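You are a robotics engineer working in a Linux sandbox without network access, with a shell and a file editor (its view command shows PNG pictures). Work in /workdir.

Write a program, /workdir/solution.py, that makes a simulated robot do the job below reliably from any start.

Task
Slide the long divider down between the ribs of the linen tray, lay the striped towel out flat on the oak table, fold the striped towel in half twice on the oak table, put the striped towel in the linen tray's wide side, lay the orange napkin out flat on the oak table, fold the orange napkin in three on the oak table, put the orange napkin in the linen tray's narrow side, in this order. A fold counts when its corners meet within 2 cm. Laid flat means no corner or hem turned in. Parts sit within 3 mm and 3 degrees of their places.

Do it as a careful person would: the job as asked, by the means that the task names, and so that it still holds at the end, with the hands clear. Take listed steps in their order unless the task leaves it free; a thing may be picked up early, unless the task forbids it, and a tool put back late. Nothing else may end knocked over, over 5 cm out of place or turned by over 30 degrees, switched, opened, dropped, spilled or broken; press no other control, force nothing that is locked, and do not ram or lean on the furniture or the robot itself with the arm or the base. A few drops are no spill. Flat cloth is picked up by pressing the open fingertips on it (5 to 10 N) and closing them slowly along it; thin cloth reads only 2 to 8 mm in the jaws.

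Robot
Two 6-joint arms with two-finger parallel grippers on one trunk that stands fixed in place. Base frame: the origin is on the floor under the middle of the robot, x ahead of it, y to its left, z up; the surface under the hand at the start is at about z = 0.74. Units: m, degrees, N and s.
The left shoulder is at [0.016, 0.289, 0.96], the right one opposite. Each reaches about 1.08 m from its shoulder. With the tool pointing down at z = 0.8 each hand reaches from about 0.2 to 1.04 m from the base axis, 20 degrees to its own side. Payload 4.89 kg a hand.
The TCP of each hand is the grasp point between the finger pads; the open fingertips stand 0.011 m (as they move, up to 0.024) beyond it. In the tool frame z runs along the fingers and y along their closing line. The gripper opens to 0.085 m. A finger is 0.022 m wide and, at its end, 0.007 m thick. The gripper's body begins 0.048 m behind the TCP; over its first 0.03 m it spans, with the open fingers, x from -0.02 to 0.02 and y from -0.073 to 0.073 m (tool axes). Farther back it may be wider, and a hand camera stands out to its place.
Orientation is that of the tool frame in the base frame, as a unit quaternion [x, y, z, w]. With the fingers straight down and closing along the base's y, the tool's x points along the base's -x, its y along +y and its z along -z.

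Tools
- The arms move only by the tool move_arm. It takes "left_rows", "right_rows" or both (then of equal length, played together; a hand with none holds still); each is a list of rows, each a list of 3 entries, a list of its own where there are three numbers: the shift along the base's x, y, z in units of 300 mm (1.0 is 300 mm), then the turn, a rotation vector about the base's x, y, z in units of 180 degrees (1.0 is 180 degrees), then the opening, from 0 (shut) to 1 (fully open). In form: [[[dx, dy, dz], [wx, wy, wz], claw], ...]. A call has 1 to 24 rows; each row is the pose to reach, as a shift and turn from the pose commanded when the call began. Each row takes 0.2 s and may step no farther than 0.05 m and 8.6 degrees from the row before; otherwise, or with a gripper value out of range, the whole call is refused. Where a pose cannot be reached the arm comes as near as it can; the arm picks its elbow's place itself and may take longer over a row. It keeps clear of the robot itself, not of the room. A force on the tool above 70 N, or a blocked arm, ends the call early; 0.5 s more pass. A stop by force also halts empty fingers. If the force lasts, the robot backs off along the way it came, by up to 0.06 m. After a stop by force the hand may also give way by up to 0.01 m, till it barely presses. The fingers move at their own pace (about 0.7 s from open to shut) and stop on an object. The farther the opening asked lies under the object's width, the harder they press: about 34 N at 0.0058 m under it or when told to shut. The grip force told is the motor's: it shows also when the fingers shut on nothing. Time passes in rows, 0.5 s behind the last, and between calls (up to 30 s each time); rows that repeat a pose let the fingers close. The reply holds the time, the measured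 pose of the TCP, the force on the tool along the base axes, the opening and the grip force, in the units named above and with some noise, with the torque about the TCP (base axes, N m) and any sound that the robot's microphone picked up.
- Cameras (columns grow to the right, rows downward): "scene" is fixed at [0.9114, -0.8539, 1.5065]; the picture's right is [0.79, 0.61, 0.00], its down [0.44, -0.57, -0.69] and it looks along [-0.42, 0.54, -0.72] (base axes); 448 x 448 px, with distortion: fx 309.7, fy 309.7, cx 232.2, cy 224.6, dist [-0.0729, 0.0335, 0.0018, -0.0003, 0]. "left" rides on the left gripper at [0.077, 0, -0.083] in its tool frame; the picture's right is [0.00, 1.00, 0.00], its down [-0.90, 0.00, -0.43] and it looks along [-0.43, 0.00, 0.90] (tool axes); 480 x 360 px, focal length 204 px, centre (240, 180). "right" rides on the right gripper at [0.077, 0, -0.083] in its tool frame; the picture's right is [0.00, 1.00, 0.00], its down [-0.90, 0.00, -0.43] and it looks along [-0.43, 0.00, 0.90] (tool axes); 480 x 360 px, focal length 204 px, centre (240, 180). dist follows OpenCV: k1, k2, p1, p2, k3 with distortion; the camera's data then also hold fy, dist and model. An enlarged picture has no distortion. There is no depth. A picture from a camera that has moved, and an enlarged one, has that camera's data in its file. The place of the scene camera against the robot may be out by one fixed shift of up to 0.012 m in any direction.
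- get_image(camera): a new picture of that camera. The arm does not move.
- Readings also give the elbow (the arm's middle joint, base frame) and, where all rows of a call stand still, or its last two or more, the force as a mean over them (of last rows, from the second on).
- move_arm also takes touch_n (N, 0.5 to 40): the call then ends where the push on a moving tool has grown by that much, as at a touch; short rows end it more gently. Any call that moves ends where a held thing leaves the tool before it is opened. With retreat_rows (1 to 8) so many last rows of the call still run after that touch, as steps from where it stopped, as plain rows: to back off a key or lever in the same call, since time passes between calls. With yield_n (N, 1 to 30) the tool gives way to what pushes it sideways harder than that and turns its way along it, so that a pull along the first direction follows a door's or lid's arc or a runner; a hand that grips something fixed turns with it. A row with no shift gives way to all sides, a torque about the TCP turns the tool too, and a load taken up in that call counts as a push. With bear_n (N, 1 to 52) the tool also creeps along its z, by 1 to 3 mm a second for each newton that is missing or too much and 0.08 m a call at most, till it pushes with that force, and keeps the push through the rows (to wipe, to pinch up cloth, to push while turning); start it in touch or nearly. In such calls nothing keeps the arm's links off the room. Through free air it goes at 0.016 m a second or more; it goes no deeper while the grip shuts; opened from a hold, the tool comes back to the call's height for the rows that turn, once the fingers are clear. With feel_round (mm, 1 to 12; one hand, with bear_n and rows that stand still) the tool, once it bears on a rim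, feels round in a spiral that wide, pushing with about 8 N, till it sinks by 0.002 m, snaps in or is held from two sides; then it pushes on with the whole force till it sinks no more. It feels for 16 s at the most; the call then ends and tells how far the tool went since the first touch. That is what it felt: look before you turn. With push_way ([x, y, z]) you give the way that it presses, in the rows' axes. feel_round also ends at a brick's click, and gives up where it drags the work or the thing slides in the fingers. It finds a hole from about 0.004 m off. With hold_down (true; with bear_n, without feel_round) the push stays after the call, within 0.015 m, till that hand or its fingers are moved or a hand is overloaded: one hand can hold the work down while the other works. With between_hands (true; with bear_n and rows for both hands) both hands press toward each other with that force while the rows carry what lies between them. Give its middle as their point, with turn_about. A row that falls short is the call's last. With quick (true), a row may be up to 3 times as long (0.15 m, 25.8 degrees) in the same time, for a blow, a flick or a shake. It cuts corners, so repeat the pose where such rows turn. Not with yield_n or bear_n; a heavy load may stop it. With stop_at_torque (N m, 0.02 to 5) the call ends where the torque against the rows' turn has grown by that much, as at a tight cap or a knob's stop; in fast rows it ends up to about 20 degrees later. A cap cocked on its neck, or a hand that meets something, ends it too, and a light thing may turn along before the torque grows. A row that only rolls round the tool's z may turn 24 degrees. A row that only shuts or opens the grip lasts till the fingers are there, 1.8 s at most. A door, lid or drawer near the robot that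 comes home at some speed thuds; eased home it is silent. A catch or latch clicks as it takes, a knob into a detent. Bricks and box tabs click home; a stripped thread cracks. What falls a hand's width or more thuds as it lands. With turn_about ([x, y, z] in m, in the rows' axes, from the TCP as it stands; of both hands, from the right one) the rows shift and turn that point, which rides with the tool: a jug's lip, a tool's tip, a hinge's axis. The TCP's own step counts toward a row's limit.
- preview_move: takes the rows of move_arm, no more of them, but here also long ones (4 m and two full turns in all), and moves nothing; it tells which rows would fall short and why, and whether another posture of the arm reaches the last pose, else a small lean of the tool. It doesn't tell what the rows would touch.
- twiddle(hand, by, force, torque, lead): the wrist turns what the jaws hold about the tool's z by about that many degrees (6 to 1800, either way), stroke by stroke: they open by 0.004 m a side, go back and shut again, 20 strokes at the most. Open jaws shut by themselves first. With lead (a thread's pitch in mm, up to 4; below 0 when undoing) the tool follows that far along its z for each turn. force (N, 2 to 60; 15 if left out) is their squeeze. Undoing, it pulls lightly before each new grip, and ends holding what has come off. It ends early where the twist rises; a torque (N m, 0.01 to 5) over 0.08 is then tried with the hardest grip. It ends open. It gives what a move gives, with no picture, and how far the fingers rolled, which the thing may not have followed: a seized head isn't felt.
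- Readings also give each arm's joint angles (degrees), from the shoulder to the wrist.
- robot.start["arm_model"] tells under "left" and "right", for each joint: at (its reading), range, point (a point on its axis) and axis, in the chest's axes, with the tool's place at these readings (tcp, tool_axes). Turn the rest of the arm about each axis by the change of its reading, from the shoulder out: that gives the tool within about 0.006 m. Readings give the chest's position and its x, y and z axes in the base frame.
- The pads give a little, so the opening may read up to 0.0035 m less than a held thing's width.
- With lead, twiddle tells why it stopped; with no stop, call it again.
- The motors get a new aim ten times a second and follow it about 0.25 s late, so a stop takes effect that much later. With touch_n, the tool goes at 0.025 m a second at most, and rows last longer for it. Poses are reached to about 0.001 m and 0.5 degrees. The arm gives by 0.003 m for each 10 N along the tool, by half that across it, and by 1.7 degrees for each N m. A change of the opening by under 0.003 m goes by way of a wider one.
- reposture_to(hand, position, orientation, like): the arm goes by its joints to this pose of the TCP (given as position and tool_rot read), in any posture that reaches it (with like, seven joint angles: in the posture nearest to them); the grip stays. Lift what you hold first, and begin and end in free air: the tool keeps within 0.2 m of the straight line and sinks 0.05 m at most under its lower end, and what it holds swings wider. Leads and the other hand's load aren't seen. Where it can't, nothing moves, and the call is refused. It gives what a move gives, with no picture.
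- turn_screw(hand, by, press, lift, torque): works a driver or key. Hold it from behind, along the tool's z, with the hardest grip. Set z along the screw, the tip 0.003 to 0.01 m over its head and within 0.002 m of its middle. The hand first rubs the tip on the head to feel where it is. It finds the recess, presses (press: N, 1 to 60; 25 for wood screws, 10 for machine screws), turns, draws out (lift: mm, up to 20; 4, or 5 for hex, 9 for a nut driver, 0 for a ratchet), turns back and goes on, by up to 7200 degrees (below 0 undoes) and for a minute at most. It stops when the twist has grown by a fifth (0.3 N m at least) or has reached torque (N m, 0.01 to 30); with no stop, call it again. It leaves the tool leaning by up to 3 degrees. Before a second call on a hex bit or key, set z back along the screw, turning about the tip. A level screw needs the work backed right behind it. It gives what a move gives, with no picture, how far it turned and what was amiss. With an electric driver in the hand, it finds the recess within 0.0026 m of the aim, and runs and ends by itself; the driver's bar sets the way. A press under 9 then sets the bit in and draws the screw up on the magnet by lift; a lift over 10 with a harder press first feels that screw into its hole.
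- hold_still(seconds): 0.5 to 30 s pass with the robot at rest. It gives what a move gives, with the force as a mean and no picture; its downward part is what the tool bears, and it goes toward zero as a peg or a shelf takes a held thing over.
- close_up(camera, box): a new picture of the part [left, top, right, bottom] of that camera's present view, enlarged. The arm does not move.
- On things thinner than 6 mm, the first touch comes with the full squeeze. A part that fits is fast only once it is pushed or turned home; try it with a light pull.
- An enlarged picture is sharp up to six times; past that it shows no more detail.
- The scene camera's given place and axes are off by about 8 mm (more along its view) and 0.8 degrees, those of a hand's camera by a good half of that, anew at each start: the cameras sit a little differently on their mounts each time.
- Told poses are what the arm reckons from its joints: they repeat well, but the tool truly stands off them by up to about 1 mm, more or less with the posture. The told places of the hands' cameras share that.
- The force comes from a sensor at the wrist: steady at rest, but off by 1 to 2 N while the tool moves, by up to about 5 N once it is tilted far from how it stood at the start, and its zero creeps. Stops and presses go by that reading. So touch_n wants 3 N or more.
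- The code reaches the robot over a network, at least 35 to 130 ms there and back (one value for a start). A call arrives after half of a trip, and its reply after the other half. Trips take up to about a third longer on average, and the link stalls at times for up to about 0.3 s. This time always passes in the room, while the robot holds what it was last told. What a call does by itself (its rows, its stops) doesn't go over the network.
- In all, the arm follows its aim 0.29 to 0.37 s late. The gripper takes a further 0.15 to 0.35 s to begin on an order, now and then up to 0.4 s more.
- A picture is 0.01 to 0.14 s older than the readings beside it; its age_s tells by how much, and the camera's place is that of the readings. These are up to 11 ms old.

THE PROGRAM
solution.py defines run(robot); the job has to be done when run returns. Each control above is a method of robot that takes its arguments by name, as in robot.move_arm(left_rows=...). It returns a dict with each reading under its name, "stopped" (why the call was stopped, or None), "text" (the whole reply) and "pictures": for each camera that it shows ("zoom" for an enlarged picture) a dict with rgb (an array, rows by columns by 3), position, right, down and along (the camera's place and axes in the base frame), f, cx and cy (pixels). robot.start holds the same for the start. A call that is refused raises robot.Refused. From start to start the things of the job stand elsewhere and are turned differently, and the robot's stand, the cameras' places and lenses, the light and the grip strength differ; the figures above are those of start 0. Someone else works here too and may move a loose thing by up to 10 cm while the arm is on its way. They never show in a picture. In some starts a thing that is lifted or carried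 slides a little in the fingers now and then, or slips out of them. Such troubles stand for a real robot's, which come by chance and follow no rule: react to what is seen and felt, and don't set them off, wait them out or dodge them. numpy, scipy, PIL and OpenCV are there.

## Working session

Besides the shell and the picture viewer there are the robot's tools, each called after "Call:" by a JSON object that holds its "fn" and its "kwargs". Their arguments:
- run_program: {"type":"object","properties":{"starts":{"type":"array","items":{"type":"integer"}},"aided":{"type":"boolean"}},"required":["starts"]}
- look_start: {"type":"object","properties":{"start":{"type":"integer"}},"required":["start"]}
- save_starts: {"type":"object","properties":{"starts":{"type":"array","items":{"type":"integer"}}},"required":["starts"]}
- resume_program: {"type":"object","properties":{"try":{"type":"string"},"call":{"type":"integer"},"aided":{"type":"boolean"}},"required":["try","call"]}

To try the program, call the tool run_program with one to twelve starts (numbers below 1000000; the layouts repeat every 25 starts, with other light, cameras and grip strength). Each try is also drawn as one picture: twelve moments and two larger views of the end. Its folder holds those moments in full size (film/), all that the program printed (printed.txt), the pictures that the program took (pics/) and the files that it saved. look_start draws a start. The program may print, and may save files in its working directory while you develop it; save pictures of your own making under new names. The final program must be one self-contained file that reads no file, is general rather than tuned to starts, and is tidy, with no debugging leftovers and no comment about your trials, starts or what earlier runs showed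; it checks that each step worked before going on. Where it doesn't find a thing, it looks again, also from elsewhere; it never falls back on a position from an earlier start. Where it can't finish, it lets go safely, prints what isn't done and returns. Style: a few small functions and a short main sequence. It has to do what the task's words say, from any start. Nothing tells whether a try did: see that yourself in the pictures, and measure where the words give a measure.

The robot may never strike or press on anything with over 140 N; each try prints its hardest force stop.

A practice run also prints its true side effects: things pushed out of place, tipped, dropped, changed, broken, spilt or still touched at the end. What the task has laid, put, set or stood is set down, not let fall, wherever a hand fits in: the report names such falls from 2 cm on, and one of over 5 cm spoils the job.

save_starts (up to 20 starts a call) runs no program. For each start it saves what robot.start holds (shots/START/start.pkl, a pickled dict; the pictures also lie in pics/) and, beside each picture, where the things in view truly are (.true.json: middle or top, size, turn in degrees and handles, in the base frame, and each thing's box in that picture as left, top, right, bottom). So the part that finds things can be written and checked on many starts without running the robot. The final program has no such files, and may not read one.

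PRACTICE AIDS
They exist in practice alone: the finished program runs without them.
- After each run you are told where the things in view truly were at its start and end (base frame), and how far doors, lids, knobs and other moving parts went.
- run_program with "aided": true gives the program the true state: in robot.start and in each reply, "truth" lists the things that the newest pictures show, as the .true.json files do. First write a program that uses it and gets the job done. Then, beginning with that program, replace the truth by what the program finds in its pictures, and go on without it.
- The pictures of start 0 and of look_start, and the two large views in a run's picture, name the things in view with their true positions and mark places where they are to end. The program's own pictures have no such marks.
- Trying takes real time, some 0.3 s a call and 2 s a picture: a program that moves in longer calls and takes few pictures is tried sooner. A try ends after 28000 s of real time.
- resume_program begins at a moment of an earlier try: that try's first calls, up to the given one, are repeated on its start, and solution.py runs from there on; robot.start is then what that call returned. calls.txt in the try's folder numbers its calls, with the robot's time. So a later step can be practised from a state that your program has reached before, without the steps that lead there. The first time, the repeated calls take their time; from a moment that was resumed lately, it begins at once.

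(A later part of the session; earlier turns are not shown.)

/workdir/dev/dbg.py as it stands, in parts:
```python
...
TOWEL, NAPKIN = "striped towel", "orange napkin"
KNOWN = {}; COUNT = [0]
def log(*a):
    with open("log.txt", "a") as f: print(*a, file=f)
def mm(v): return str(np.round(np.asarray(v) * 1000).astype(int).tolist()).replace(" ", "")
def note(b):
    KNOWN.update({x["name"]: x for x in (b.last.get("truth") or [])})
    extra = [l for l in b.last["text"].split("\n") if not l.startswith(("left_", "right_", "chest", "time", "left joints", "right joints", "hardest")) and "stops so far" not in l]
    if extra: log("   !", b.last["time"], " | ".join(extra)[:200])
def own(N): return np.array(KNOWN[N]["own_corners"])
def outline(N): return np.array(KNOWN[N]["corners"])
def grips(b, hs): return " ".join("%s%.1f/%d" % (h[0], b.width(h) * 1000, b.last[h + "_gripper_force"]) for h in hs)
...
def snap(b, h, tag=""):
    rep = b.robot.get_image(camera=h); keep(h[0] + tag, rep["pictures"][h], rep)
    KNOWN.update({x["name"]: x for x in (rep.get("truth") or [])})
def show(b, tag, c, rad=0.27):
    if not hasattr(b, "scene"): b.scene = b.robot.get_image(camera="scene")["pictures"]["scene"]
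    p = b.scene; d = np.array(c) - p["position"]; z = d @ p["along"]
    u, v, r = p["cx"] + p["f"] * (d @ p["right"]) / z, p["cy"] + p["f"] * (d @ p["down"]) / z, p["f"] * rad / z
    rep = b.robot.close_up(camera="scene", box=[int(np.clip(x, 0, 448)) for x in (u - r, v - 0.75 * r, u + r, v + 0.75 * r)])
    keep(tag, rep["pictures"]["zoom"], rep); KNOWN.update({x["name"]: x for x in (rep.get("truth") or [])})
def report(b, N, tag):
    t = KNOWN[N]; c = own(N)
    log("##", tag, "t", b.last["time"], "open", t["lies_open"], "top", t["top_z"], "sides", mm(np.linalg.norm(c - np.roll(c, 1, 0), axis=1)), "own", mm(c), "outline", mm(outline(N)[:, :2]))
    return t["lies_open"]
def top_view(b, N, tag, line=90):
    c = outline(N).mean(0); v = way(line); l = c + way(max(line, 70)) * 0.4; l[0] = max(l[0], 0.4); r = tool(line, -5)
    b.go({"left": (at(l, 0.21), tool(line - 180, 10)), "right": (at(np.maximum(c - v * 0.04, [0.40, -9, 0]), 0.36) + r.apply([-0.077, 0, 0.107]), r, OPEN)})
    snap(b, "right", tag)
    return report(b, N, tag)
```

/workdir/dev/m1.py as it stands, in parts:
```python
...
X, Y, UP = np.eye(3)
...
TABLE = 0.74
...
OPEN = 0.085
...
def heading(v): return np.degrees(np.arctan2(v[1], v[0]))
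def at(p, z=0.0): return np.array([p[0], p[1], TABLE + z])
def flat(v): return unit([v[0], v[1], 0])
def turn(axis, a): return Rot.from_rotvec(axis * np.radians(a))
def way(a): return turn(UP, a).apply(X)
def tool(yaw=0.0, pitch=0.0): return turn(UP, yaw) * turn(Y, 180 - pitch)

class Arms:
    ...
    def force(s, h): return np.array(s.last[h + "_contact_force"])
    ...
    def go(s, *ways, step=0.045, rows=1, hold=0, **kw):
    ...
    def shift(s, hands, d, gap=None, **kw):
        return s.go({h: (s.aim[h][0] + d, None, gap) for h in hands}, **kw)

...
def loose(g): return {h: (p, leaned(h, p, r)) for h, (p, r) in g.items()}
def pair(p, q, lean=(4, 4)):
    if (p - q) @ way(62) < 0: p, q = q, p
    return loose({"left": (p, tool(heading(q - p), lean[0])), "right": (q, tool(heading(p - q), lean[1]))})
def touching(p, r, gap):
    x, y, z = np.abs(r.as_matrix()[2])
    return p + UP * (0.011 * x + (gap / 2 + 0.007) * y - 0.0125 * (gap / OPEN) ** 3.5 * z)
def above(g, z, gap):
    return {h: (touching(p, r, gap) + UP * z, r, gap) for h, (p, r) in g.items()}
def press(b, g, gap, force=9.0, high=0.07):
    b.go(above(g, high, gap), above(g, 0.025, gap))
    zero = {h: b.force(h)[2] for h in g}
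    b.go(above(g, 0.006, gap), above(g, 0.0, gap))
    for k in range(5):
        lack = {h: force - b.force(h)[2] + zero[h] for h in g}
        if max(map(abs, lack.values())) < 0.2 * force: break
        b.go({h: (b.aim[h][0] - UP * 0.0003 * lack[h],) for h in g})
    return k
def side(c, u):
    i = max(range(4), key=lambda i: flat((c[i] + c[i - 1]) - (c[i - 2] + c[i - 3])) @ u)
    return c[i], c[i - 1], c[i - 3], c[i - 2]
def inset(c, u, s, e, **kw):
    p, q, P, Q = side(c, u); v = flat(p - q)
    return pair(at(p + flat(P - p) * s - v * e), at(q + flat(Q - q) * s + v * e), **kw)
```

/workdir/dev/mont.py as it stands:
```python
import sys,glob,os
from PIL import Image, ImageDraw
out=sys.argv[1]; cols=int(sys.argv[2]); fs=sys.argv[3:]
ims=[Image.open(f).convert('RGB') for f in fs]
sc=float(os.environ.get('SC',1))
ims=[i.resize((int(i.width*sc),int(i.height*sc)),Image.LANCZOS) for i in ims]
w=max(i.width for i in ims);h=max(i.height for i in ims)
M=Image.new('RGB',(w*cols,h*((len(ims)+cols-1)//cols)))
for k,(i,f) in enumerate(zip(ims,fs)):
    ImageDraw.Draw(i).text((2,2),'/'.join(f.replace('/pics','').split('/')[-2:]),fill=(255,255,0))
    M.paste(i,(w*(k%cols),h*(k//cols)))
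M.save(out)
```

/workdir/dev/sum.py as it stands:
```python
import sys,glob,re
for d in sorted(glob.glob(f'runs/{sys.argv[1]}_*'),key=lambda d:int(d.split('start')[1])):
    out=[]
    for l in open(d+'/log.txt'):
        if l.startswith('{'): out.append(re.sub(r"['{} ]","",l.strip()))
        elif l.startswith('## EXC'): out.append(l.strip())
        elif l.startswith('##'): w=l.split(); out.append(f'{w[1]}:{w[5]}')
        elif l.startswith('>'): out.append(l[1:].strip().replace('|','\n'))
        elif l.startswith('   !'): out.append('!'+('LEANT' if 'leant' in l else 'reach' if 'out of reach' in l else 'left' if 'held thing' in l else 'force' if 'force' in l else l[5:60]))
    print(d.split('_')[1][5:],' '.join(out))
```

View /tmp/m.png

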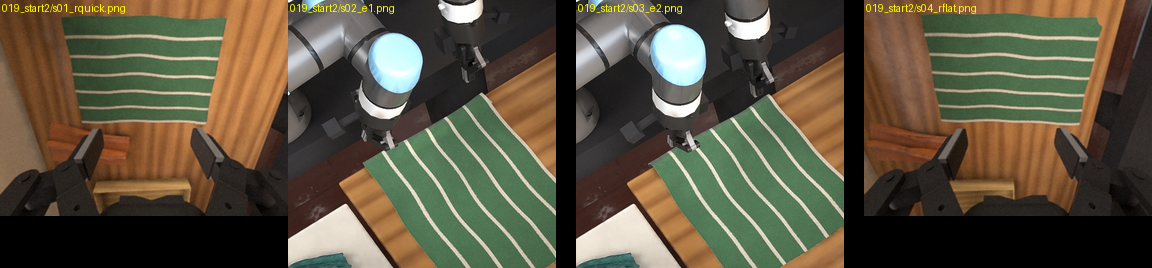

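```bash
cd /workdir && cat > dev/c1.py <<'E'
def slide(b, g, goal, gap, **kw):
    b.go({h: (b.aim[h][0] + touching(p, r, gap) - touching(*g[h], gap), r) for h, (p, r) in goal.items()}, step=0.035, **kw); log("> F" + "/".join(str(round(b.force(h)[2])) for h in g))
def drag(b, g, *goals, gap=0.0, **kw):
    press(b, g, gap, 11)
    for goal in goals:
        slide(b, g, goal, gap, **kw); g = goal
    b.shift(g, UP * 0.09)
def one(h, p, yaw): return loose({h: (at(p), tool(yaw))})
def pinch(b, g, gap, force=9, stages=()):
    press(b, g, gap, force)
    for to in (*stages, 0.0):
        b.go({h: (b.aim[h][0] + UP * 0.0125 * ((gap / OPEN) ** 3.5 - (to / OPEN) ** 3.5) * (gap > 0.046), None, to) for h in g}, rows=3 if gap > 0.046 else 1); gap = to
        log("> f" + "/".join(str(round(b.force(h)[2])) for h in g))
def frame(g):
    mid = np.mean([p for p, r in g.values()], 0); line0 = heading(g["left"][0] - g["right"][0])
    def pose(c, z, line=line0):
        T = turn(UP, line - line0)
        return loose({h: (at(c + T.apply(p - mid), z), T * r) for h, (p, r) in g.items()})
    return mid, line0, pose
def release(b, g, gap=0.03, shift=0):
    b.shift(g, 0, gap)
    b.go({h: (b.aim[h][0] + UP * 0.03 + shift,) for h in g}, {h: (b.aim[h][0] + UP * 0.11 + shift,) for h in g}, step=0.03)
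def errs(b, N, tag, u, pairs):
    c = own(N); v = np.cross(UP, u) if u[2] == 0 else flat(b.aim["left"][0] - b.aim["right"][0])
    log(">", tag + mm(np.array([((c[i] - c[j]) @ u, (c[i] - c[j]) @ v) for i, j in pairs]).ravel()))
ONE, ALL = ((3, 0), (2, 1)), ((3, 0), (1, 0), (2, 0))
def lay(b, N, g, free, end, line, pairs):
    mid, line0, pose = frame(g); u = way(line - 90); p = end - u * (free + 0.07)
    b.go(pose(mid, 0.012), pose(mid, free * 0.6), pose(mid, free + 0.02), pose((mid + p) / 2, free + 0.04, (line + line0) / 2), pose(p, free + 0.035, line), step=0.03, hold=5)
    show(b, "hang", at(p, 0.11)); log(">", grips(b, g)); errs(b, N, "H", UP, pairs); log("hangz", own(N)[:, 2] - TABLE)
    b.go(pose(p + u * 0.01, free + 0.02, line), pose(p + u * 0.09, free - 0.02, line), pose(end - u * 0.04, 0.035, line), pose(end, 0.008, line), step=0.02)
    release(b, g, shift=u * 0.02)
    return u
def into(b, N, g, free, goal, yaw):
    mid, line0, pose = frame(g); span = np.linalg.norm(g["left"][0] - g["right"][0]); u = way(yaw - 90); v = way(yaw)
    def there(d, z, c=goal, v=v, lean=(8, 16)): return pair(at(c + u * d + v * span / 2, z), at(c + u * d - v * span / 2, z), lean)
    b.go(pose(mid, 0.012), pose(mid, free * 0.6), pose(mid, free + 0.08), step=0.03); d = -0.1 if free > 0.1 else 0
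    b.go(*(there(d * t, free + 0.08, mid + (goal - mid) * t, way(line0 + (yaw - line0) * t), (8, 6 + 10 * t)) for t in np.linspace(0, 1, 7)[1:]), step=0.03); log(">", grips(b, g)); show(b, "carry", at(goal, 0.11))
    return there, u
def tray_view(b, N, goal):
    r = tool(0, -5)
    b.go({"left": (at(goal, 0.34) + r.apply([-0.077, 0, 0.107]), r, OPEN), "right": (at([0.45, -0.25], 0.24), tool(30))}); snap(b, "left", "tray"); report(b, N, "tray")
E
cat > dev/e.py <<'E'
KEYS = [0.657, 0.619, 0.73, 0.593, 0.633, 0.653, 0.746, 0.591, 0.662, 0.704, 0.712, 0.663]
def variant(k): return dict(k=k, nap=int(k in (1, 3, 9, 10, 11)), gap=[0.075, 0.06][k // 2 % 2], d=[0.03, 0.04][k % 2], arc=[0.035, 0.055][k // 2 % 2], two=int(k in (1, 10)))
def pull(b, N, far):
    g = inset(outline(N), X, 0.014, 0.03); span = np.linalg.norm(g["left"][0] - g["right"][0]); m = at([far - 0.014, own(N)[:, 1].mean()])
    drag(b, g, pair(m + Y * span / 2, m - Y * span / 2))
def comb(b, N, edge, s):
    p, q, P, Q = side(outline(N), -X); a = heading(p - q) % 180 - 90; y = (p + q)[1] / 2
    b.go({"right": (at([0.6, -0.55], 0.25), tool(90))})
    drag(b, one("left", (p + q) / 2 + way(a) * s, a), one("left", [edge + 0.004, y], 0), one("left", [edge + 0.03, y], 0), gap=0.08, hold=2)
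    show(b, "over", at([edge, y])); report(b, N, "over"); b.go({"left": (at([0.45, y + 0.15], 0.12), tool(-90))})
def towel(b, V, tab, t):
    N = TOWEL; p, q, P, Q = side(outline(N), X); a = heading(P - Q) % 180 - 90; edge = tab[0] - 0.39
    b.go({"right": (at((P + Q) / 2, 0.15), tool(a))})
    drag(b, one("right", (P + Q) / 2 + way(a) * 0.022, a), one("right", [0.42, tab[1] - 0.42], 0), gap=0.08); show(b, "towed", [0.5, tab[1] - 0.42, 0.74])
    comb(b, N, edge, 0.055); pull(b, N, max(0.71, edge + 0.475))
    if top_view(b, N, "flat") < 0.96: return
    c = own(N); p, q = at(c[0] + c[3]) / 2, at(c[1] + c[2]) / 2; v = flat(p - q); errs(b, N, "S", np.cross(v, UP), ONE)
    g = pair(at(p - v * 0.022), at(q + v * 0.022)); pinch(b, g, 0.04); log("> P" + mm((own(N) - c)[[0, 3, 1, 2], 0]))
    l1 = 122; work = at([max(0.48, edge + 0.2), tab[1] - 0.34])
    u = lay(b, N, g, 0.2, work + way(l1 - 90) * 0.1, l1, ONE)
    top_view(b, N, "fold1", l1); errs(b, N, "E1", u, ONE)
    c = own(N); p, q, _, _ = side(outline(N), u); free = c.mean(0) + u * abs((c[0] + c[1] - c[2] - c[3]) @ u) / 4
    g = pair(at(free + u * 0.022), at((p + q) / 2 - u * 0.022), (8, 4)); pinch(b, g, V["gap"], 9, (0.06, 0.045)[V["gap"] < 0.07:]); log("> P" + mm((own(N) - c) @ way(l1)))
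    u = lay(b, N, g, 0.11, work + way(-50) * 0.05, 40, ALL)
    top_view(b, N, "fold2", 40); errs(b, N, "E2", u, ALL)
    g = inset(outline(N), u, V["d"] - 0.0225, 0.025, lean=(8, 4)); pinch(b, g, 0.045, 6); snap(b, "right", "crease"); snap(b, "left", "crease")
    w = t["linen tray's wide side"]; yaw = w["yaw"] + 90; goal = at(w["top"]) - way(yaw) * 0.02
    there, u = into(b, N, g, 0.125, goal, yaw); errs(b, N, "H", UP, ALL)
    b.go(there(-0.12, 0.18), there(-0.11, 0.15), there(-0.04, 0.12), there(0.04, 0.04), there(0.055, 0.018), step=0.02)
    release(b, g, 0.025); tray_view(b, N, goal); errs(b, N, "E3", u, ALL)
def napkin(b, V, tab, t):
    N = NAPKIN; L = 0.265; edge = tab[0] - 0.39
    c = own(N); a = heading(c[2] - c[3]) + 90; x = max(0.42, edge + 0.1)
    b.go({"left": (at([0.45, tab[1] + 0.15], 0.25), tool(-90)), "right": (at(c.mean(0) - X * 0.1, 0.15), tool(a))})
    drag(b, one("right", outline(N).mean(0) - way(a) * 0.015, a), one("right", [x, tab[1] - 0.22], 0), gap=0.08); top_view(b, N, "towed")
    pull(b, N, x + 0.2); top_view(b, N, "pulled"); c = own(N)
    if np.linalg.norm(c - np.roll(c, 1, 0), axis=1).min() < 0.255:
        comb(b, N, edge, 0.045); pull(b, N, max(0.6, edge + 0.3))
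        if top_view(b, N, "flat") < 0.96: return
    p, q, P, Q = side(own(N), X); v = flat(p - q); u = flat(p + q - P - Q)
    g = pair(at(P + (p - P) / 3 - v * 0.02), at(Q + (q - Q) / 3 + v * 0.02)); pinch(b, g, 0.04); mid, _, pose = frame(g); R = L / 3 - 0.02
    b.go(pose(mid, 0.012), pose(mid + u * R * 0.4, V["arc"] * 0.8), pose(mid + u * R, V["arc"]), pose(mid + u * R * 1.6, V["arc"] * 0.8), pose(mid + u * 2 * R, 0.01), step=0.015); log(">", grips(b, g))
    release(b, g, shift=u * 0.02); top_view(b, N, "z")
    def off(tag): log(">", tag + mm(np.linalg.norm(own(N)[:, None, :2] - outline(N)[None, :, :2], axis=2).min(1)))
    off("Ez"); w = t["linen tray's narrow side"]; yaw = w["yaw"] + 90; goal = at(w["top"])
    p, q, P, Q = side(outline(N), Y); p, q = at((p + q) / 2), at((P + Q) / 2); v = flat(p - q)
    if V["two"]:
        g = pair(p - v * 0.025, q + v * 0.025); pinch(b, g, 0.06, 9, (0.045,)); snap(b, "right", "ends"); snap(b, "left", "ends")
        there, u = into(b, N, g, 0.04, goal, yaw); b.go(there(0, 0.05), there(0, 0.017), step=0.02); gap = 0.066
    else:
        r, r2, d = tool(heading(v) - 180), tool(yaw - 90), way(yaw)
        b.go({"right": (at([0.45, -0.55], 0.26), tool(90))})
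        g = {"left": (p - v * 0.048, r)}; pinch(b, g, 0.07, 9, (0.058, 0.045)); snap(b, "left", "end")
        b.go({"left": (at(p - v * 0.08, 0.12), r)}, {"left": (at(p - v * 0.1, 0.27), r)}, {"left": (at(goal - d * 0.16, 0.27), r2)}, step=0.03, hold=4); show(b, "carry", at(goal, 0.13)); log(">", grips(b, g))
        b.go(*({"left": (at(goal + d * s, 0.005 + z), r2)} for s, z in ((-0.16, 0.2), (-0.1, 0.17), (0.04, 0.03), (0.08, 0.012))), step=0.02); gap = 0.075
    release(b, g, gap); tray_view(b, N, goal); off("E3")
def run(robot):
    b = Arms(robot); note(b); t = dict(KNOWN)
    V = variant(KEYS.index(t["linen tray"]["centre"][0])); log(V)
    (napkin if V["nap"] else towel)(b, V, np.array(t["oak table"]["top"]), t)
E
sed -i 's/r, r2, d = tool(heading(v) - 180)/r, r2, d = tool(heading(v) - 90)/' dev/e.py
cat dev/m1.py dev/dbg.py dev/c1.py dev/e.py > solution.py && python3 -c "import solution"
```

```text
(no output)
```

Call:
{"fn": "run_program", "kwargs": {"starts": [0,2,4,23,5,9,12,14], "aided": true}}

```text
start 0: the program ran to its end; ended at 46 s after 33 calls; force stops 0; side effects: none; picture: runs/020_start0/film.png
truly, at the start (base frame, m): linen tray middle [0.591, 0.185, 0.762], turned -92.0 degrees; long divider middle [0.626, 0.418, 0.777], turned 0.0 degrees; striped towel middle [0.74, -0.418, 0.745], its own corners [[0.664, -0.275, 0.741], [0.654, -0.558, 0.741], [0.855, -0.56, 0.741], [0.835, -0.274, 0.741]], 48% lying open; oak table top [0.58, 0.02, 0.74], turned -90.0 degrees; linen tray's wide side top [0.593, 0.256, 0.745], turned -92.0 degrees; orange napkin middle [0.71, -0.145, 0.748], its own corners [[0.571, -0.144, 0.742], [0.812, -0.228, 0.741], [0.861, -0.111, 0.741], [0.604, -0.048, 0.741]], 45% lying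 open; linen tray's narrow side top [0.589, 0.084, 0.745], turned -92.0 degrees; divider stand middle [0.626, 0.418, 0.755], turned 0.0 degrees
truly, at the end (base frame, m): linen tray middle [0.591, 0.185, 0.762], turned -92.0 degrees; long divider middle [0.626, 0.418, 0.777], turned 0.0 degrees; striped towel middle [0.492, -0.398, 0.742], its own corners [[0.334, -0.246, 0.741], [0.338, -0.533, 0.741], [0.709, -0.545, 0.741], [0.709, -0.258, 0.741]], 89% lying open; oak table top [0.58, 0.02, 0.74], turned -90.0 degrees; linen tray's wide side top [0.593, 0.256, 0.745], turned -92.0 degrees; orange napkin middle [0.71, -0.145, 0.748], its own corners [[0.571, -0.144, 0.742], [0.812, -0.228, 0.741], [0.861, -0.111, 0.741], [0.604, -0.048, 0.741]], 45% lying open; linen tray's narrow side top [0.589, 0.084, 0.745], turned -92.0 degrees

start 2: the program ran to its end; ended at 129 s after 74 calls; force stops 1, the hardest at 70 N; side effects: none; picture: runs/020_start2/film.png
truly, at the start (base frame, m): linen tray middle [0.662, 0.382, 0.762], turned -88.0 degrees; long divider middle [0.684, 0.641, 0.777], turned 2.0 degrees; striped towel middle [0.83, -0.22, 0.745], its own corners [[0.747, -0.079, 0.741], [0.749, -0.364, 0.741], [0.952, -0.356, 0.741], [0.918, -0.072, 0.741]], 48% lying open; oak table top [0.63, 0.22, 0.74], turned -90.0 degrees; linen tray's wide side top [0.66, 0.453, 0.745], turned -88.0 degrees; orange napkin middle [0.849, 0.046, 0.744], its own corners [[0.712, 0.045, 0.741], [0.965, -0.018, 0.741], [0.994, 0.108, 0.741], [0.734, 0.134, 0.741]], 52% lying open; linen tray's narrow side top [0.665, 0.281, 0.745], turned -88.0 degrees; divider stand middle [0.684, 0.641, 0.755], turned 2.0 degrees
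truly, at the end (base frame, m): linen tray middle [0.662, 0.382, 0.762], turned -88.0 degrees; long divider middle [0.684, 0.641, 0.777], turned 2.0 degrees; striped towel middle [0.68, 0.249, 0.765], its own corners [[0.677, 0.089, 0.745], [0.809, 0.267, 0.746], [0.81, 0.258, 0.746], [0.67, 0.096, 0.741]], 37% lying open; oak table top [0.63, 0.22, 0.74], turned -90.0 degrees; linen tray's wide side top [0.66, 0.453, 0.745], turned -88.0 degrees; orange napkin middle [0.849, 0.049, 0.744], its own corners [[0.713, 0.06, 0.741], [0.964, -0.018, 0.741], [0.994, 0.108, 0.741], [0.74, 0.146, 0.741]], 52% lying open; linen tray's narrow side top [0.665, 0.281, 0.745], turned -88.0 degrees; divider stand middle [0.684, 0.641, 0.755], turned 2.0 degrees; teal t-shirt middle [0.439, -0.559, 0.773], its own corners (two of the hem, then the upper outer ends) [[0.484, -0.553, 0.743], [0.443, -0.547, 0.741], [0.392, -0.487, 0.741], [0.458, -0.661, 0.741]], the middle of its top edge [0.385, -0.573, 0.747], 21% lying open

start 4: the program ran to its end; ended at 130 s after 73 calls; force stops 1, the hardest at 70 N; side effects: none; picture: runs/020_start4/film.png
truly, at the start (base frame, m): linen tray middle [0.746, 0.24, 0.762], turned -91.0 degrees; long divider middle [0.795, 0.512, 0.777], turned 10.0 degrees; striped towel middle [0.93, -0.379, 0.745], its own corners [[0.862, -0.232, 0.741], [0.837, -0.514, 0.741], [1.039, -0.526, 0.741], [1.032, -0.241, 0.741]], 48% lying open; oak table top [0.73, 0.07, 0.74], turned -90.0 degrees; linen tray's wide side top [0.747, 0.311, 0.745], turned -91.0 degrees; orange napkin middle [0.899, -0.093, 0.744], its own corners [[0.763, -0.097, 0.741], [1.018, -0.153, 0.741], [1.043, -0.027, 0.741], [0.78, -0.009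, 0.741]], 52% lying open; linen tray's narrow side top [0.745, 0.139, 0.745], turned -91.0 degrees
truly, at the end (base frame, m): linen tray middle [0.746, 0.24, 0.762], turned -91.0 degrees; long divider middle [0.795, 0.512, 0.777], turned 10.0 degrees; striped towel middle [0.569, -0.286, 0.744], its own corners [[0.408, -0.216, 0.744], [0.528, -0.439, 0.741], [0.548, -0.452, 0.741], [0.414, -0.218, 0.741]], 47% lying open; oak table top [0.73, 0.07, 0.74], turned -90.0 degrees; linen tray's wide side top [0.747, 0.311, 0.745], turned -91.0 degrees; orange napkin middle [0.899, -0.093, 0.744], its own corners [[0.763, -0.097, 0.741], [1.018, -0.153, 0.741], [1.043, -0.027, 0.741], [0.78, -0.009, 0.741]], 52% lying open; linen tray's narrow side top [0.745, 0.139, 0.745], turned -91.0 degrees; divider stand middle [0.795, 0.512, 0.755], turned 10.0 degrees

start 23: the program ran to its end; ended at 134 s after 73 calls; force stops 0; side effects: none; picture: runs/020_start23/film.png
truly, at the start (base frame, m): linen tray middle [0.633, 0.339, 0.762], turned -91.0 degrees; long divider middle [0.652, 0.614, 0.777], turned 1.0 degrees; striped towel middle [0.736, -0.271, 0.745], its own corners [[0.659, -0.129, 0.741], [0.651, -0.412, 0.741], [0.853, -0.412, 0.741], [0.83, -0.127, 0.741]], 48% lying open; oak table top [0.58, 0.17, 0.74], turned -90.0 degrees; linen tray's wide side top [0.633, 0.41, 0.745], turned -91.0 degrees; orange napkin middle [0.793, -0.007, 0.744], its own corners [[0.672, -0.077, 0.742], [0.926, -0.009, 0.741], [0.893, 0.116, 0.741], [0.649, 0.017, 0.741]], 53% lying open; linen tray's narrow side top [0.631, 0.238, 0.745], turned -91.0 degrees; divider stand middle [0.652, 0.614, 0.755], turned 1.0 degrees
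truly, at the end (base frame, m): linen tray middle [0.633, 0.339, 0.762], turned -91.0 degrees; long divider middle [0.652, 0.614, 0.777], turned 1.0 degrees; striped towel middle [0.614, 0.352, 0.777], its own corners [[0.502, 0.342, 0.746], [0.481, 0.34, 0.747], [0.621, 0.319, 0.76], [0.599, 0.348, 0.746]], 21% lying open; oak table top [0.58, 0.17, 0.74], turned -90.0 degrees; linen tray's wide side top [0.633, 0.41, 0.745], turned -91.0 degrees; orange napkin middle [0.794, -0.007, 0.744], its own corners [[0.673, -0.079, 0.741], [0.926, -0.009, 0.741], [0.893, 0.116, 0.741], [0.65, 0.016, 0.741]], 52% lying open; linen tray's narrow side top [0.631, 0.238, 0.745], turned -91.0 degrees; divider stand middle [0.652, 0.614, 0.755], turned 1.0 degrees; teal t-shirt middle [0.389, -0.609, 0.773], its own corners (two of the hem, then the upper outer ends) [[0.434, -0.603, 0.743], [0.393, -0.597, 0.741], [0.342, -0.537, 0.741], [0.408, -0.711, 0.741]], the middle of its top edge [0.335, -0.623, 0.747], 21% lying open

start 5: the program ran to its end; ended at 119 s after 71 calls; force stops 3, the hardest at 70 N; side effects: none; picture: runs/020_start5/film.png
truly, at the start (base frame, m): linen tray middle [0.619, 0.294, 0.762], turned -88.0 degrees; long divider middle [0.621, 0.555, 0.777], turned 7.0 degrees; striped towel middle [0.739, -0.323, 0.745], its own corners [[0.673, -0.175, 0.741], [0.64, -0.459, 0.741], [0.848, -0.472, 0.741], [0.842, -0.186, 0.741]], 49% lying open; oak table top [0.58, 0.12, 0.74], turned -90.0 degrees; linen tray's wide side top [0.617, 0.365, 0.745], turned -88.0 degrees; orange napkin middle [0.796, -0.032, 0.744], its own corners [[0.66, -0.022, 0.741], [0.907, -0.104, 0.741], [0.946, 0.018, 0.741], [0.688, 0.065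, 0.741]], 52% lying open; linen tray's narrow side top [0.623, 0.193, 0.745], turned -88.0 degrees; divider stand middle [0.621, 0.555, 0.755], turned 7.0 degrees
truly, at the end (base frame, m): linen tray middle [0.619, 0.294, 0.762], turned -88.0 degrees; long divider middle [0.621, 0.555, 0.777], turned 7.0 degrees; striped towel middle [0.737, -0.324, 0.745], its own corners [[0.655, -0.176, 0.741], [0.64, -0.46, 0.741], [0.848, -0.472, 0.741], [0.842, -0.185, 0.741]], 50% lying open; oak table top [0.58, 0.12, 0.74], turned -90.0 degrees; linen tray's wide side top [0.617, 0.365, 0.745], turned -88.0 degrees; orange napkin middle [0.635, 0.193, 0.759], its own corners [[0.776, 0.216, 0.752], [0.53, 0.23, 0.752], [0.555, 0.124, 0.753], [0.747, 0.194, 0.746]], 28% lying open; linen tray's narrow side top [0.623, 0.193, 0.745], turned -88.0 degrees; divider stand middle [0.621, 0.555, 0.755], turned 7.0 degrees

start 9: the program ran to its end; ended at 121 s after 77 calls; force stops 0; side effects: none; picture: runs/020_start9/film.png
truly, at the start (base frame, m): linen tray middle [0.712, 0.38, 0.762], turned -92.0 degrees; long divider middle [0.732, 0.618, 0.777], turned 0.0 degrees; striped towel middle [0.886, -0.227, 0.745], its own corners [[0.815, -0.082, 0.741], [0.799, -0.368, 0.741], [1.001, -0.37, 0.741], [0.983, -0.084, 0.741]], 49% lying open; oak table top [0.68, 0.22, 0.74], turned -90.0 degrees; linen tray's wide side top [0.715, 0.451, 0.745], turned -92.0 degrees; orange napkin middle [0.83, 0.066, 0.747], its own corners [[0.714, -0.011, 0.742], [0.962, 0.057, 0.741], [0.935, 0.179, 0.741], [0.689, 0.085, 0.741]], 46% lying open; linen tray's narrow side top [0.708, 0.279, 0.745], turned -92.0 degrees
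truly, at the end (base frame, m): linen tray middle [0.712, 0.38, 0.762], turned -92.0 degrees; long divider middle [0.732, 0.618, 0.777], turned 0.0 degrees; striped towel middle [0.886, -0.227, 0.745], its own corners [[0.815, -0.082, 0.741], [0.799, -0.368, 0.741], [1.001, -0.37, 0.741], [0.983, -0.084, 0.741]], 49% lying open; oak table top [0.68, 0.22, 0.74], turned -90.0 degrees; linen tray's wide side top [0.715, 0.451, 0.745], turned -92.0 degrees; orange napkin middle [0.733, 0.28, 0.753], its own corners [[0.88, 0.293, 0.746], [0.619, 0.3, 0.745], [0.584, 0.278, 0.746], [0.853, 0.257, 0.746]], 31% lying open; linen tray's narrow side top [0.708, 0.279, 0.745], turned -92.0 degrees; teal t-shirt middle [0.489, -0.559, 0.773], its own corners (two of the hem, then the upper outer ends) [[0.534, -0.553, 0.743], [0.493, -0.547, 0.741], [0.442, -0.487, 0.741], [0.508, -0.661, 0.741]], the middle of its top edge [0.435, -0.573, 0.747], 21% lying open; divider stand middle [0.732, 0.618, 0.755], turned 0.0 degrees

start 12: the program ran to its end; ended at 125 s after 71 calls; force stops 0; side effects: none; picture: runs/020_start12/film.png
truly, at the start (base frame, m): linen tray middle [0.663, 0.286, 0.762], turned -87.0 degrees; long divider middle [0.693, 0.541, 0.777], turned 6.0 degrees; striped towel middle [0.83, -0.32, 0.745], its own corners [[0.751, -0.177, 0.741], [0.747, -0.463, 0.741], [0.947, -0.46, 0.741], [0.922, -0.174, 0.741]], 49% lying open; oak table top [0.63, 0.12, 0.74], turned -90.0 degrees; linen tray's wide side top [0.659, 0.357, 0.745], turned -87.0 degrees; orange napkin middle [0.867, -0.045, 0.747], its own corners [[0.732, -0.075, 0.741], [0.987, -0.103, 0.741], [1.004, 0.028, 0.741], [0.741, 0.023, 0.741]], 46% lying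 open; linen tray's narrow side top [0.668, 0.185, 0.745], turned -87.0 degrees; divider stand middle [0.693, 0.541, 0.755], turned 6.0 degrees
truly, at the end (base frame, m): linen tray middle [0.663, 0.286, 0.762], turned -87.0 degrees; long divider middle [0.693, 0.541, 0.777], turned 6.0 degrees; striped towel middle [0.829, -0.32, 0.745], its own corners [[0.73, -0.18, 0.741], [0.747, -0.463, 0.741], [0.947, -0.46, 0.741], [0.922, -0.174, 0.741]], 49% lying open; oak table top [0.63, 0.12, 0.74], turned -90.0 degrees; linen tray's wide side top [0.659, 0.357, 0.745], turned -87.0 degrees; orange napkin middle [0.669, 0.19, 0.755], its own corners [[0.783, 0.226, 0.746], [0.541, 0.203, 0.759], [0.541, 0.149, 0.746], [0.745, 0.147, 0.746]], 33% lying open; linen tray's narrow side top [0.668, 0.185, 0.745], turned -87.0 degrees; divider stand middle [0.693, 0.541, 0.755], turned 6.0 degrees

start 14: the program ran to its end; ended at 115 s after 70 calls; force stops 0; side effects: none; picture: runs/020_start14/film.png
truly, at the start (base frame, m): linen tray middle [0.704, 0.284, 0.762], turned -87.0 degrees; long divider middle [0.755, 0.558, 0.777], turned -4.0 degrees; striped towel middle [0.879, -0.327, 0.745], its own corners [[0.797, -0.188, 0.741], [0.8, -0.471, 0.741], [1.002, -0.462, 0.741], [0.966, -0.179, 0.741]], 48% lying open; oak table top [0.68, 0.12, 0.74], turned -90.0 degrees; linen tray's wide side top [0.7, 0.355, 0.745], turned -87.0 degrees; orange napkin middle [0.869, -0.046, 0.744], its own corners [[0.745, -0.105, 0.741], [1.001, -0.054, 0.741], [0.974, 0.072, 0.741], [0.726, -0.015, 0.741]], 52% lying open; linen tray's narrow side top [0.709, 0.183, 0.745], turned -87.0 degrees; divider stand middle [0.755, 0.558, 0.755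], turned -4.0 degrees
truly, at the end (base frame, m): linen tray middle [0.704, 0.284, 0.762], turned -87.0 degrees; long divider middle [0.755, 0.558, 0.777], turned -4.0 degrees; striped towel middle [0.879, -0.327, 0.745], its own corners [[0.797, -0.188, 0.741], [0.8, -0.471, 0.741], [1.002, -0.462, 0.741], [0.966, -0.179, 0.741]], 48% lying open; oak table top [0.68, 0.12, 0.74], turned -90.0 degrees; linen tray's wide side top [0.7, 0.355, 0.745], turned -87.0 degrees; orange napkin middle [0.71, 0.197, 0.757], its own corners [[0.82, 0.237, 0.746], [0.599, 0.237, 0.749], [0.573, 0.19, 0.77], [0.734, 0.21, 0.747]], 30% lying open; linen tray's narrow side top [0.709, 0.183, 0.745], turned -87.0 degrees; divider stand middle [0.755, 0.558, 0.755], turned -4.0 degrees
```

```bash
cd /workdir && python3 dev/sum.py 020; tail -qn3 runs/020*/printed.txt
```

```text
0 k:7,nap:0,gap:0.06,d:0.04,arc:0.055,two:0 F8 !left !reach F10 F10 !left over:0.68 F8/9 flat:0.89
2 k:8,nap:0,gap:0.075,d:0.03,arc:0.035,two:0 F9 !left F9 F9 !left over:0.81 F10/8 flat:1.0 S[449,-18,447,-11] f9/22 P[23,-21,21,-17] l3.0/2 r2.3/19 H[1,-13,-4,-11] fold1:0.53 E1[8,-13,2,-10] f9/10 f10/10 !force f2/7 P[-27,29,25,-17] l45.2/0 r45.2/0 H[-4,8,-2,-37,-4,-37] fold2:0.45 E2[5,8,239,-56,255,-56] f12/3 !left !reach l1.5/20 r0.0/15 H[-6,-4,47,127,14,148] !reach tray:0.37 E3[-7,-7,-173,138,-164,139]
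4 k:6,nap:0,gap:0.06,d:0.03,arc:0.055,two:0 F10 !left F9 F10 !left over:0.66 F8/8 flat:1.0 S[446,-12,447,-8] f12/17 P[23,-22,21,-19] l2.8/5 r2.4/34 H[1,-11,0,-11] fold1:0.53 E1[6,-11,9,-12] f9/10 !force f5/3 P[-26,31,26,-22] l44.4/0 r45.2/0 H[-5,6,-4,-36,-5,-28] fold2:0.45 E2[5,3,237,-52,256,-45] f0/11 !left !reach l0.0/25 r0.0/28 H[-3,6,-3,146,-3,168] !reach tray:0.47 E3[2,6,221,124,234,144]
5 k:1,nap:1,gap:0.075,d:0.04,arc:0.035,two:1 F9 !left towed:0.49 F11/3 pulled:0.84 F9 F10 !left over:0.84 !force !force !force F2/3 flat:0.99 f6/10 l1.5/33 r2.1/34 z:0.39 Ez[0,46,0,0] f11/12 f16/17 l6.0/17 r8.4/27 tray:0.28 E3[0,29,0,26]
9 k:10,nap:1,gap:0.06,d:0.03,arc:0.055,two:1 F8 !left towed:0.44 F14/11 pulled:0.74 F10 F8 !left over:0.75 F10/15 flat:1.0 f3/22 l1.7/44 r1.9/7 z:0.42 Ez[0,0,14,0] f12/9 f17/16 !reach l4.8/28 r3.1/17 !reach tray:0.31 E3[0,33,41,20]
12 k:11,nap:1,gap:0.06,d:0.04,arc:0.055,two:0 F9 !left towed:0.49 F9/16 pulled:0.84 F9 F8 !left over:0.81 F11/12 flat:0.99 f8/5 l2.4/4 r1.2/19 z:0.43 Ez[0,0,0,0] f7 f8 f13 l4.0/6 tray:0.33 E3[27,8,45,18]
14 k:9,nap:1,gap:0.075,d:0.04,arc:0.035,two:0 F10 !left towed:0.52 F10/9 pulled:0.84 F9 F9 !left over:0.81 F10/12 flat:1.0 f8/3 l1.5/23 r1.5/23 z:0.44 Ez[0,0,0,0] f9 f10 f15 l2.7/24 tray:0.3 E3[0,0,47,82]
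23 k:4,nap:0,gap:0.075,d:0.03,arc:0.035,two:0 F8 !left !reach F10 F8 !reach !reach over:0.83 F8/10 flat:0.96 S[436,-54,398,-48] f14/6 P[20,-16,11,-14] l2.7/2 r2.4/21 H[0,-57,56,-55] fold1:0.57 E1[8,-55,54,-54] f11/10 f12/10 f16/61 P[-27,33,26,-26] l3.6/21 r4.5/5 H[29,9,53,-27,0,26] fold2:0.31 E2[39,22,72,-21,8,43] f12/9 !reach l3.6/21 r3.3/21 H[-12,94,66,-25,-31,113] !reach tray:0.21 E3[-8,97,2,-21,21,119]
```

```bash
cd /workdir && SC=0.62 python3 dev/mont.py /tmp/m.png 5 runs/020_start0/s0[12]*.png runs/020_start23/s02*.png runs/020_start{2,4}/s*rfold2.png runs/020_start{5,9,12,14}/s*rz.png runs/020_start9/s*rends.png runs/020_start{5,9,12,14}/s*ltray.png runs/020_start9/s*carry.png; grep -h "!" runs/020_start{0,23,5,9}/log.txt | grep -v "held thing" | cut -c1-170
```

```text
   ! 27.5 left hand out of reach, approached as far as the arm can: row 5 (row 5: the arm would meet the other arm; short by 0.014 m and 0.0 degrees)
   ! 28.0 left hand out of reach, approached as far as the arm can: row 7 (row 7: the arm would meet the other arm; short by 0.019 m and 0.0 degrees)
   ! 31.9 left hand out of reach, approached as far as the arm can: row 1 (row 1: the arm would meet the other arm; short by 0.023 m and 0.0 degrees)
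   ! 124.2 left hand out of reach, approached as far as the arm can: row 23 (row 23: joint 6 at its end (1 is at the shoulder); short by 0.011 m and 1.0 degrees)
   ! 125.2 left hand out of reach, approached as far as the arm can: row 1 (row 1: joint 6 at its end (1 is at the shoulder); short by 0.011 m and 1.0 degrees)
   ! 57.1 stopped in row 1 (right hand): the force on the tool passed its limit at 70 N (the readings are from after the stop); the commanded pose is now the measured one
   ! 59.2 stopped in row 1 (right hand): the force on the tool passed its limit at 70 N (the readings are from after the stop); the commanded pose is now the measured one
   ! 61.3 stopped in row 1 (right hand): the force on the tool passed its limit at 70 N (the readings are from after the stop); the commanded pose is now the measured one
   ! 110.9 left hand out of reach, approached as far as the arm can: row 18 (row 18: joint 6 at its end (1 is at the shoulder); short by 0.013 m and 5.0 degrees)
   ! 112.1 left hand out of reach, approached as far as the arm can: row 2 (row 2: joint 6 at its end (1 is at the shoulder); short by 0.018 m and 2.0 degrees)
```

View /tmp/m.png

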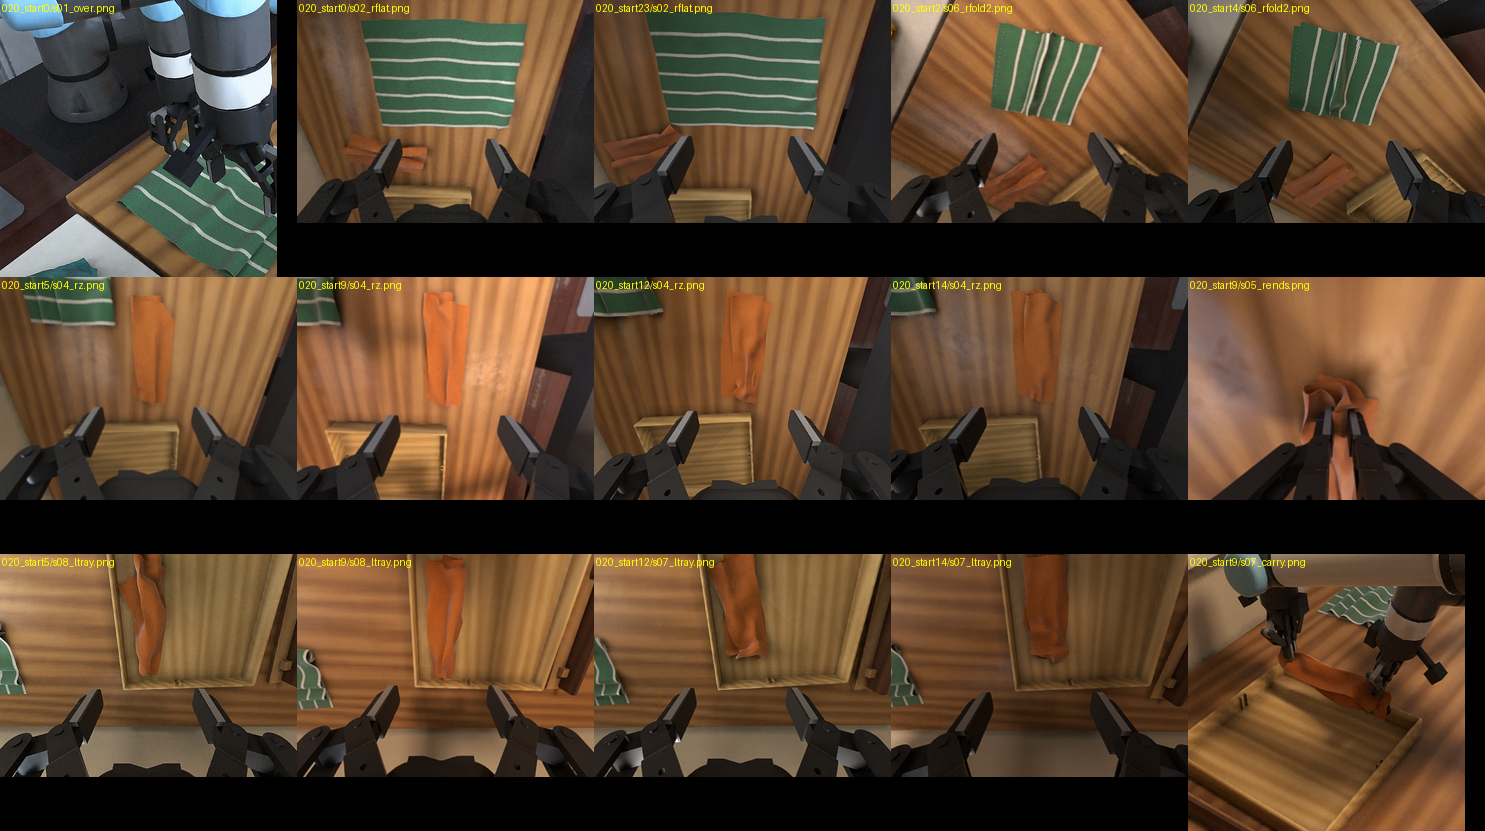

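```bash
cd /workdir && cat > dev/at.sh <<'E'
#!/bin/bash
# usage: at.sh RUN TAG -> call number of the move before that report
t=$(grep "## $2 " runs/$1/log.txt | head -1 | awk '{print $4}'); grep " $t s move_arm" runs/$1/calls.txt | tail -1
E
chmod +x dev/at.sh; for s in 2 4; do dev/at.sh 020_start$s fold1; dev/at.sh 020_start$s flat; done; for s in 9 14 12; do dev/at.sh 020_start$s flat; done; grep -h "force on" runs/020_start{2,4}/log.txt | cut -c1-60
python3 - <<'E'
import re
s=open('/workdir/dev/c1.py').read()
a=s.index('def pinch'); e=s.index('def frame')
s=s[:a]+'''def pinch(b, g, gap, force=9, pace=0.005):
    press(b, g, gap, force)
    gaps = np.linspace(gap, 0, int(gap / pace) + 1)
    b.go(*({h: (b.aim[h][0] + UP * (0.0125 * ((gap / OPEN) ** 3.5 - (was / OPEN) ** 3.5)) + g[h][1].apply(X) * 0.0003 * (k % 2 - 0.5), None, to) for h in g} for k, (was, to) in enumerate(zip(gaps, gaps[1:]))))
    log("> f" + "/".join(str(round(b.force(h)[2])) for h in g), grips(b, g))
    b.shift(g, UP * 0.005, 0.0, hold=1)
'''+s[e:]
open('/workdir/dev/c1.py','w').write(s)
s=open('/workdir/dev/m1.py').read()
s=s.replace('''b.go({h: (b.aim[h][0] - UP * 0.0003 * lack[h],) for h in g})''','''b.go({h: (b.aim[h][0] - UP * 0.0003 * lack[h],) for h in g}, step=0.001)''').replace("b.go(above(g, 0.006, gap), above(g, 0.0, gap))","b.go(*(above(g, z, gap) for z in (0.007, 0.004, 0.002, 0.001, 0.0, -0.001)))")
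open('/workdir/dev/m1.py','w').write(s)
E
cp dev/e.py dev/e20.py; cat > dev/e.py <<'E'
GAP = 0.06
def run(robot):
    b = Arms(robot); note(b); N = TOWEL; show(b, "s", [0.55, -0.3, 0.74]); l1 = 122; u = way(32); work = at(outline(N).mean(0))
    c = own(N); p, q, _, _ = side(outline(N), u); free = c.mean(0) + u * abs((c[0] + c[1] - c[2] - c[3]) @ u) / 4
    g = pair(at(free + u * 0.022), at((p + q) / 2 - u * 0.022), (8, 4)); pinch(b, g, GAP); log("> P" + mm((own(N) - c) @ way(l1))); snap(b, "right"); snap(b, "left")
    u = lay(b, N, g, 0.115, work + way(-50) * 0.05, 40, ALL)
    top_view(b, N, "fold2", 40); errs(b, N, "E2", u, ALL); show(b, "f2", work, 0.16)
E
cat > dev/b.sh <<'E'
#!/bin/bash
cd /workdir; cat dev/m1.py dev/dbg.py dev/c1.py dev/e.py > solution.py; for a in "$@"; do echo "$a" >> solution.py; done; python3 -c "import solution"
E
chmod +x dev/b.sh; dev/b.sh
```

```text
43 71.1 s move_arm
30 43.8 s move_arm
41 71.0 s move_arm
29 44.3 s move_arm
46 67.6 s move_arm
42 64.2 s move_arm
44 66.1 s move_arm
   ! 85.9 stopped in row 1 (right hand): the force on the to
   ! 88.4 stopped in row 1 (right hand): the force on the to
```

Call:
{"fn": "resume_program", "kwargs": {"try": "020_start2", "call": 43, "aided": true}}

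```text
start 2: the program ran to its end; ended at 101 s after 18 calls; force stops 0; side effects: none; picture: runs/021_start2/film.png
truly, at the start (base frame, m): linen tray middle [0.662, 0.382, 0.762], turned -88.0 degrees; long divider middle [0.684, 0.641, 0.777], turned 2.0 degrees; striped towel middle [0.83, -0.22, 0.745], its own corners [[0.747, -0.079, 0.741], [0.749, -0.364, 0.741], [0.952, -0.356, 0.741], [0.918, -0.072, 0.741]], 48% lying open; oak table top [0.63, 0.22, 0.74], turned -90.0 degrees; linen tray's wide side top [0.66, 0.453, 0.745], turned -88.0 degrees; orange napkin middle [0.849, 0.046, 0.744], its own corners [[0.712, 0.045, 0.741], [0.965, -0.018, 0.741], [0.994, 0.108, 0.741], [0.734, 0.134, 0.741]], 52% lying open; linen tray's narrow side top [0.665, 0.281, 0.745], turned -88.0 degrees; divider stand middle [0.684, 0.641, 0.755], turned 2.0 degrees
truly, at the end (base frame, m): linen tray middle [0.662, 0.382, 0.762], turned -88.0 degrees; long divider middle [0.684, 0.641, 0.777], turned 2.0 degrees; striped towel middle [0.484, -0.096, 0.751], its own corners [[0.341, -0.131, 0.743], [0.368, -0.15, 0.741], [0.441, -0.112, 0.741], [0.391, -0.038, 0.741]], 31% lying open; oak table top [0.63, 0.22, 0.74], turned -90.0 degrees; linen tray's wide side top [0.66, 0.453, 0.745], turned -88.0 degrees; orange napkin middle [0.849, 0.046, 0.744], its own corners [[0.712, 0.045, 0.741], [0.965, -0.018, 0.741], [0.994, 0.108, 0.741], [0.734, 0.134, 0.741]], 52% lying open; linen tray's narrow side top [0.665, 0.281, 0.745], turned -88.0 degrees; divider stand middle [0.684, 0.641, 0.755], turned 2.0 degrees
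```

Call:
{"fn": "resume_program", "kwargs": {"try": "020_start4", "call": 41, "aided": true}}

```text
start 4: the program ran to its end; ended at 106 s after 19 calls; force stops 1, the hardest at 70 N; side effects: none; picture: runs/022_start4/film.png
truly, at the start (base frame, m): linen tray middle [0.746, 0.24, 0.762], turned -91.0 degrees; long divider middle [0.795, 0.512, 0.777], turned 10.0 degrees; striped towel middle [0.93, -0.379, 0.745], its own corners [[0.862, -0.232, 0.741], [0.837, -0.514, 0.741], [1.039, -0.526, 0.741], [1.032, -0.241, 0.741]], 48% lying open; oak table top [0.73, 0.07, 0.74], turned -90.0 degrees; linen tray's wide side top [0.747, 0.311, 0.745], turned -91.0 degrees; orange napkin middle [0.899, -0.093, 0.744], its own corners [[0.763, -0.097, 0.741], [1.018, -0.153, 0.741], [1.043, -0.027, 0.741], [0.78, -0.009, 0.741]], 52% lying open; linen tray's narrow side top [0.745, 0.139, 0.745], turned -91.0 degrees
truly, at the end (base frame, m): linen tray middle [0.746, 0.24, 0.762], turned -91.0 degrees; long divider middle [0.795, 0.512, 0.777], turned 10.0 degrees; striped towel middle [0.563, -0.235, 0.751], its own corners [[0.418, -0.279, 0.745], [0.433, -0.303, 0.741], [0.617, -0.261, 0.741], [0.462, -0.169, 0.745]], 33% lying open; oak table top [0.73, 0.07, 0.74], turned -90.0 degrees; linen tray's wide side top [0.747, 0.311, 0.745], turned -91.0 degrees; orange napkin middle [0.899, -0.093, 0.744], its own corners [[0.763, -0.097, 0.741], [1.018, -0.153, 0.741], [1.043, -0.027, 0.741], [0.78, -0.009, 0.741]], 52% lying open; linen tray's narrow side top [0.745, 0.139, 0.745], turned -91.0 degrees
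```

```bash
cd /workdir && python3 dev/sum.py 02[12]; tail -qn3 runs/02[12]*/printed.txt; SC=0.62 python3 dev/mont.py /tmp/m.png 5 runs/021*/s0[1-5]*.png runs/022*/s0[1-5]*.png
```

```text
2 f13/3 l4.2/19 r14.1/18 P[-21,26,22,-22] l4.2/19 r14.1/18 H[-26,88,8,21,-26,101] fold2:0.31 E2[-39,98,32,8,50,89]
4 !force f3/2 l3.2/2 r14.0/23 P[-22,26,24,-22] l2.0/34 r14.0/22 H[-21,84,16,-1,-21,165] fold2:0.33 E2[-56,104,28,-4,114,164]
```

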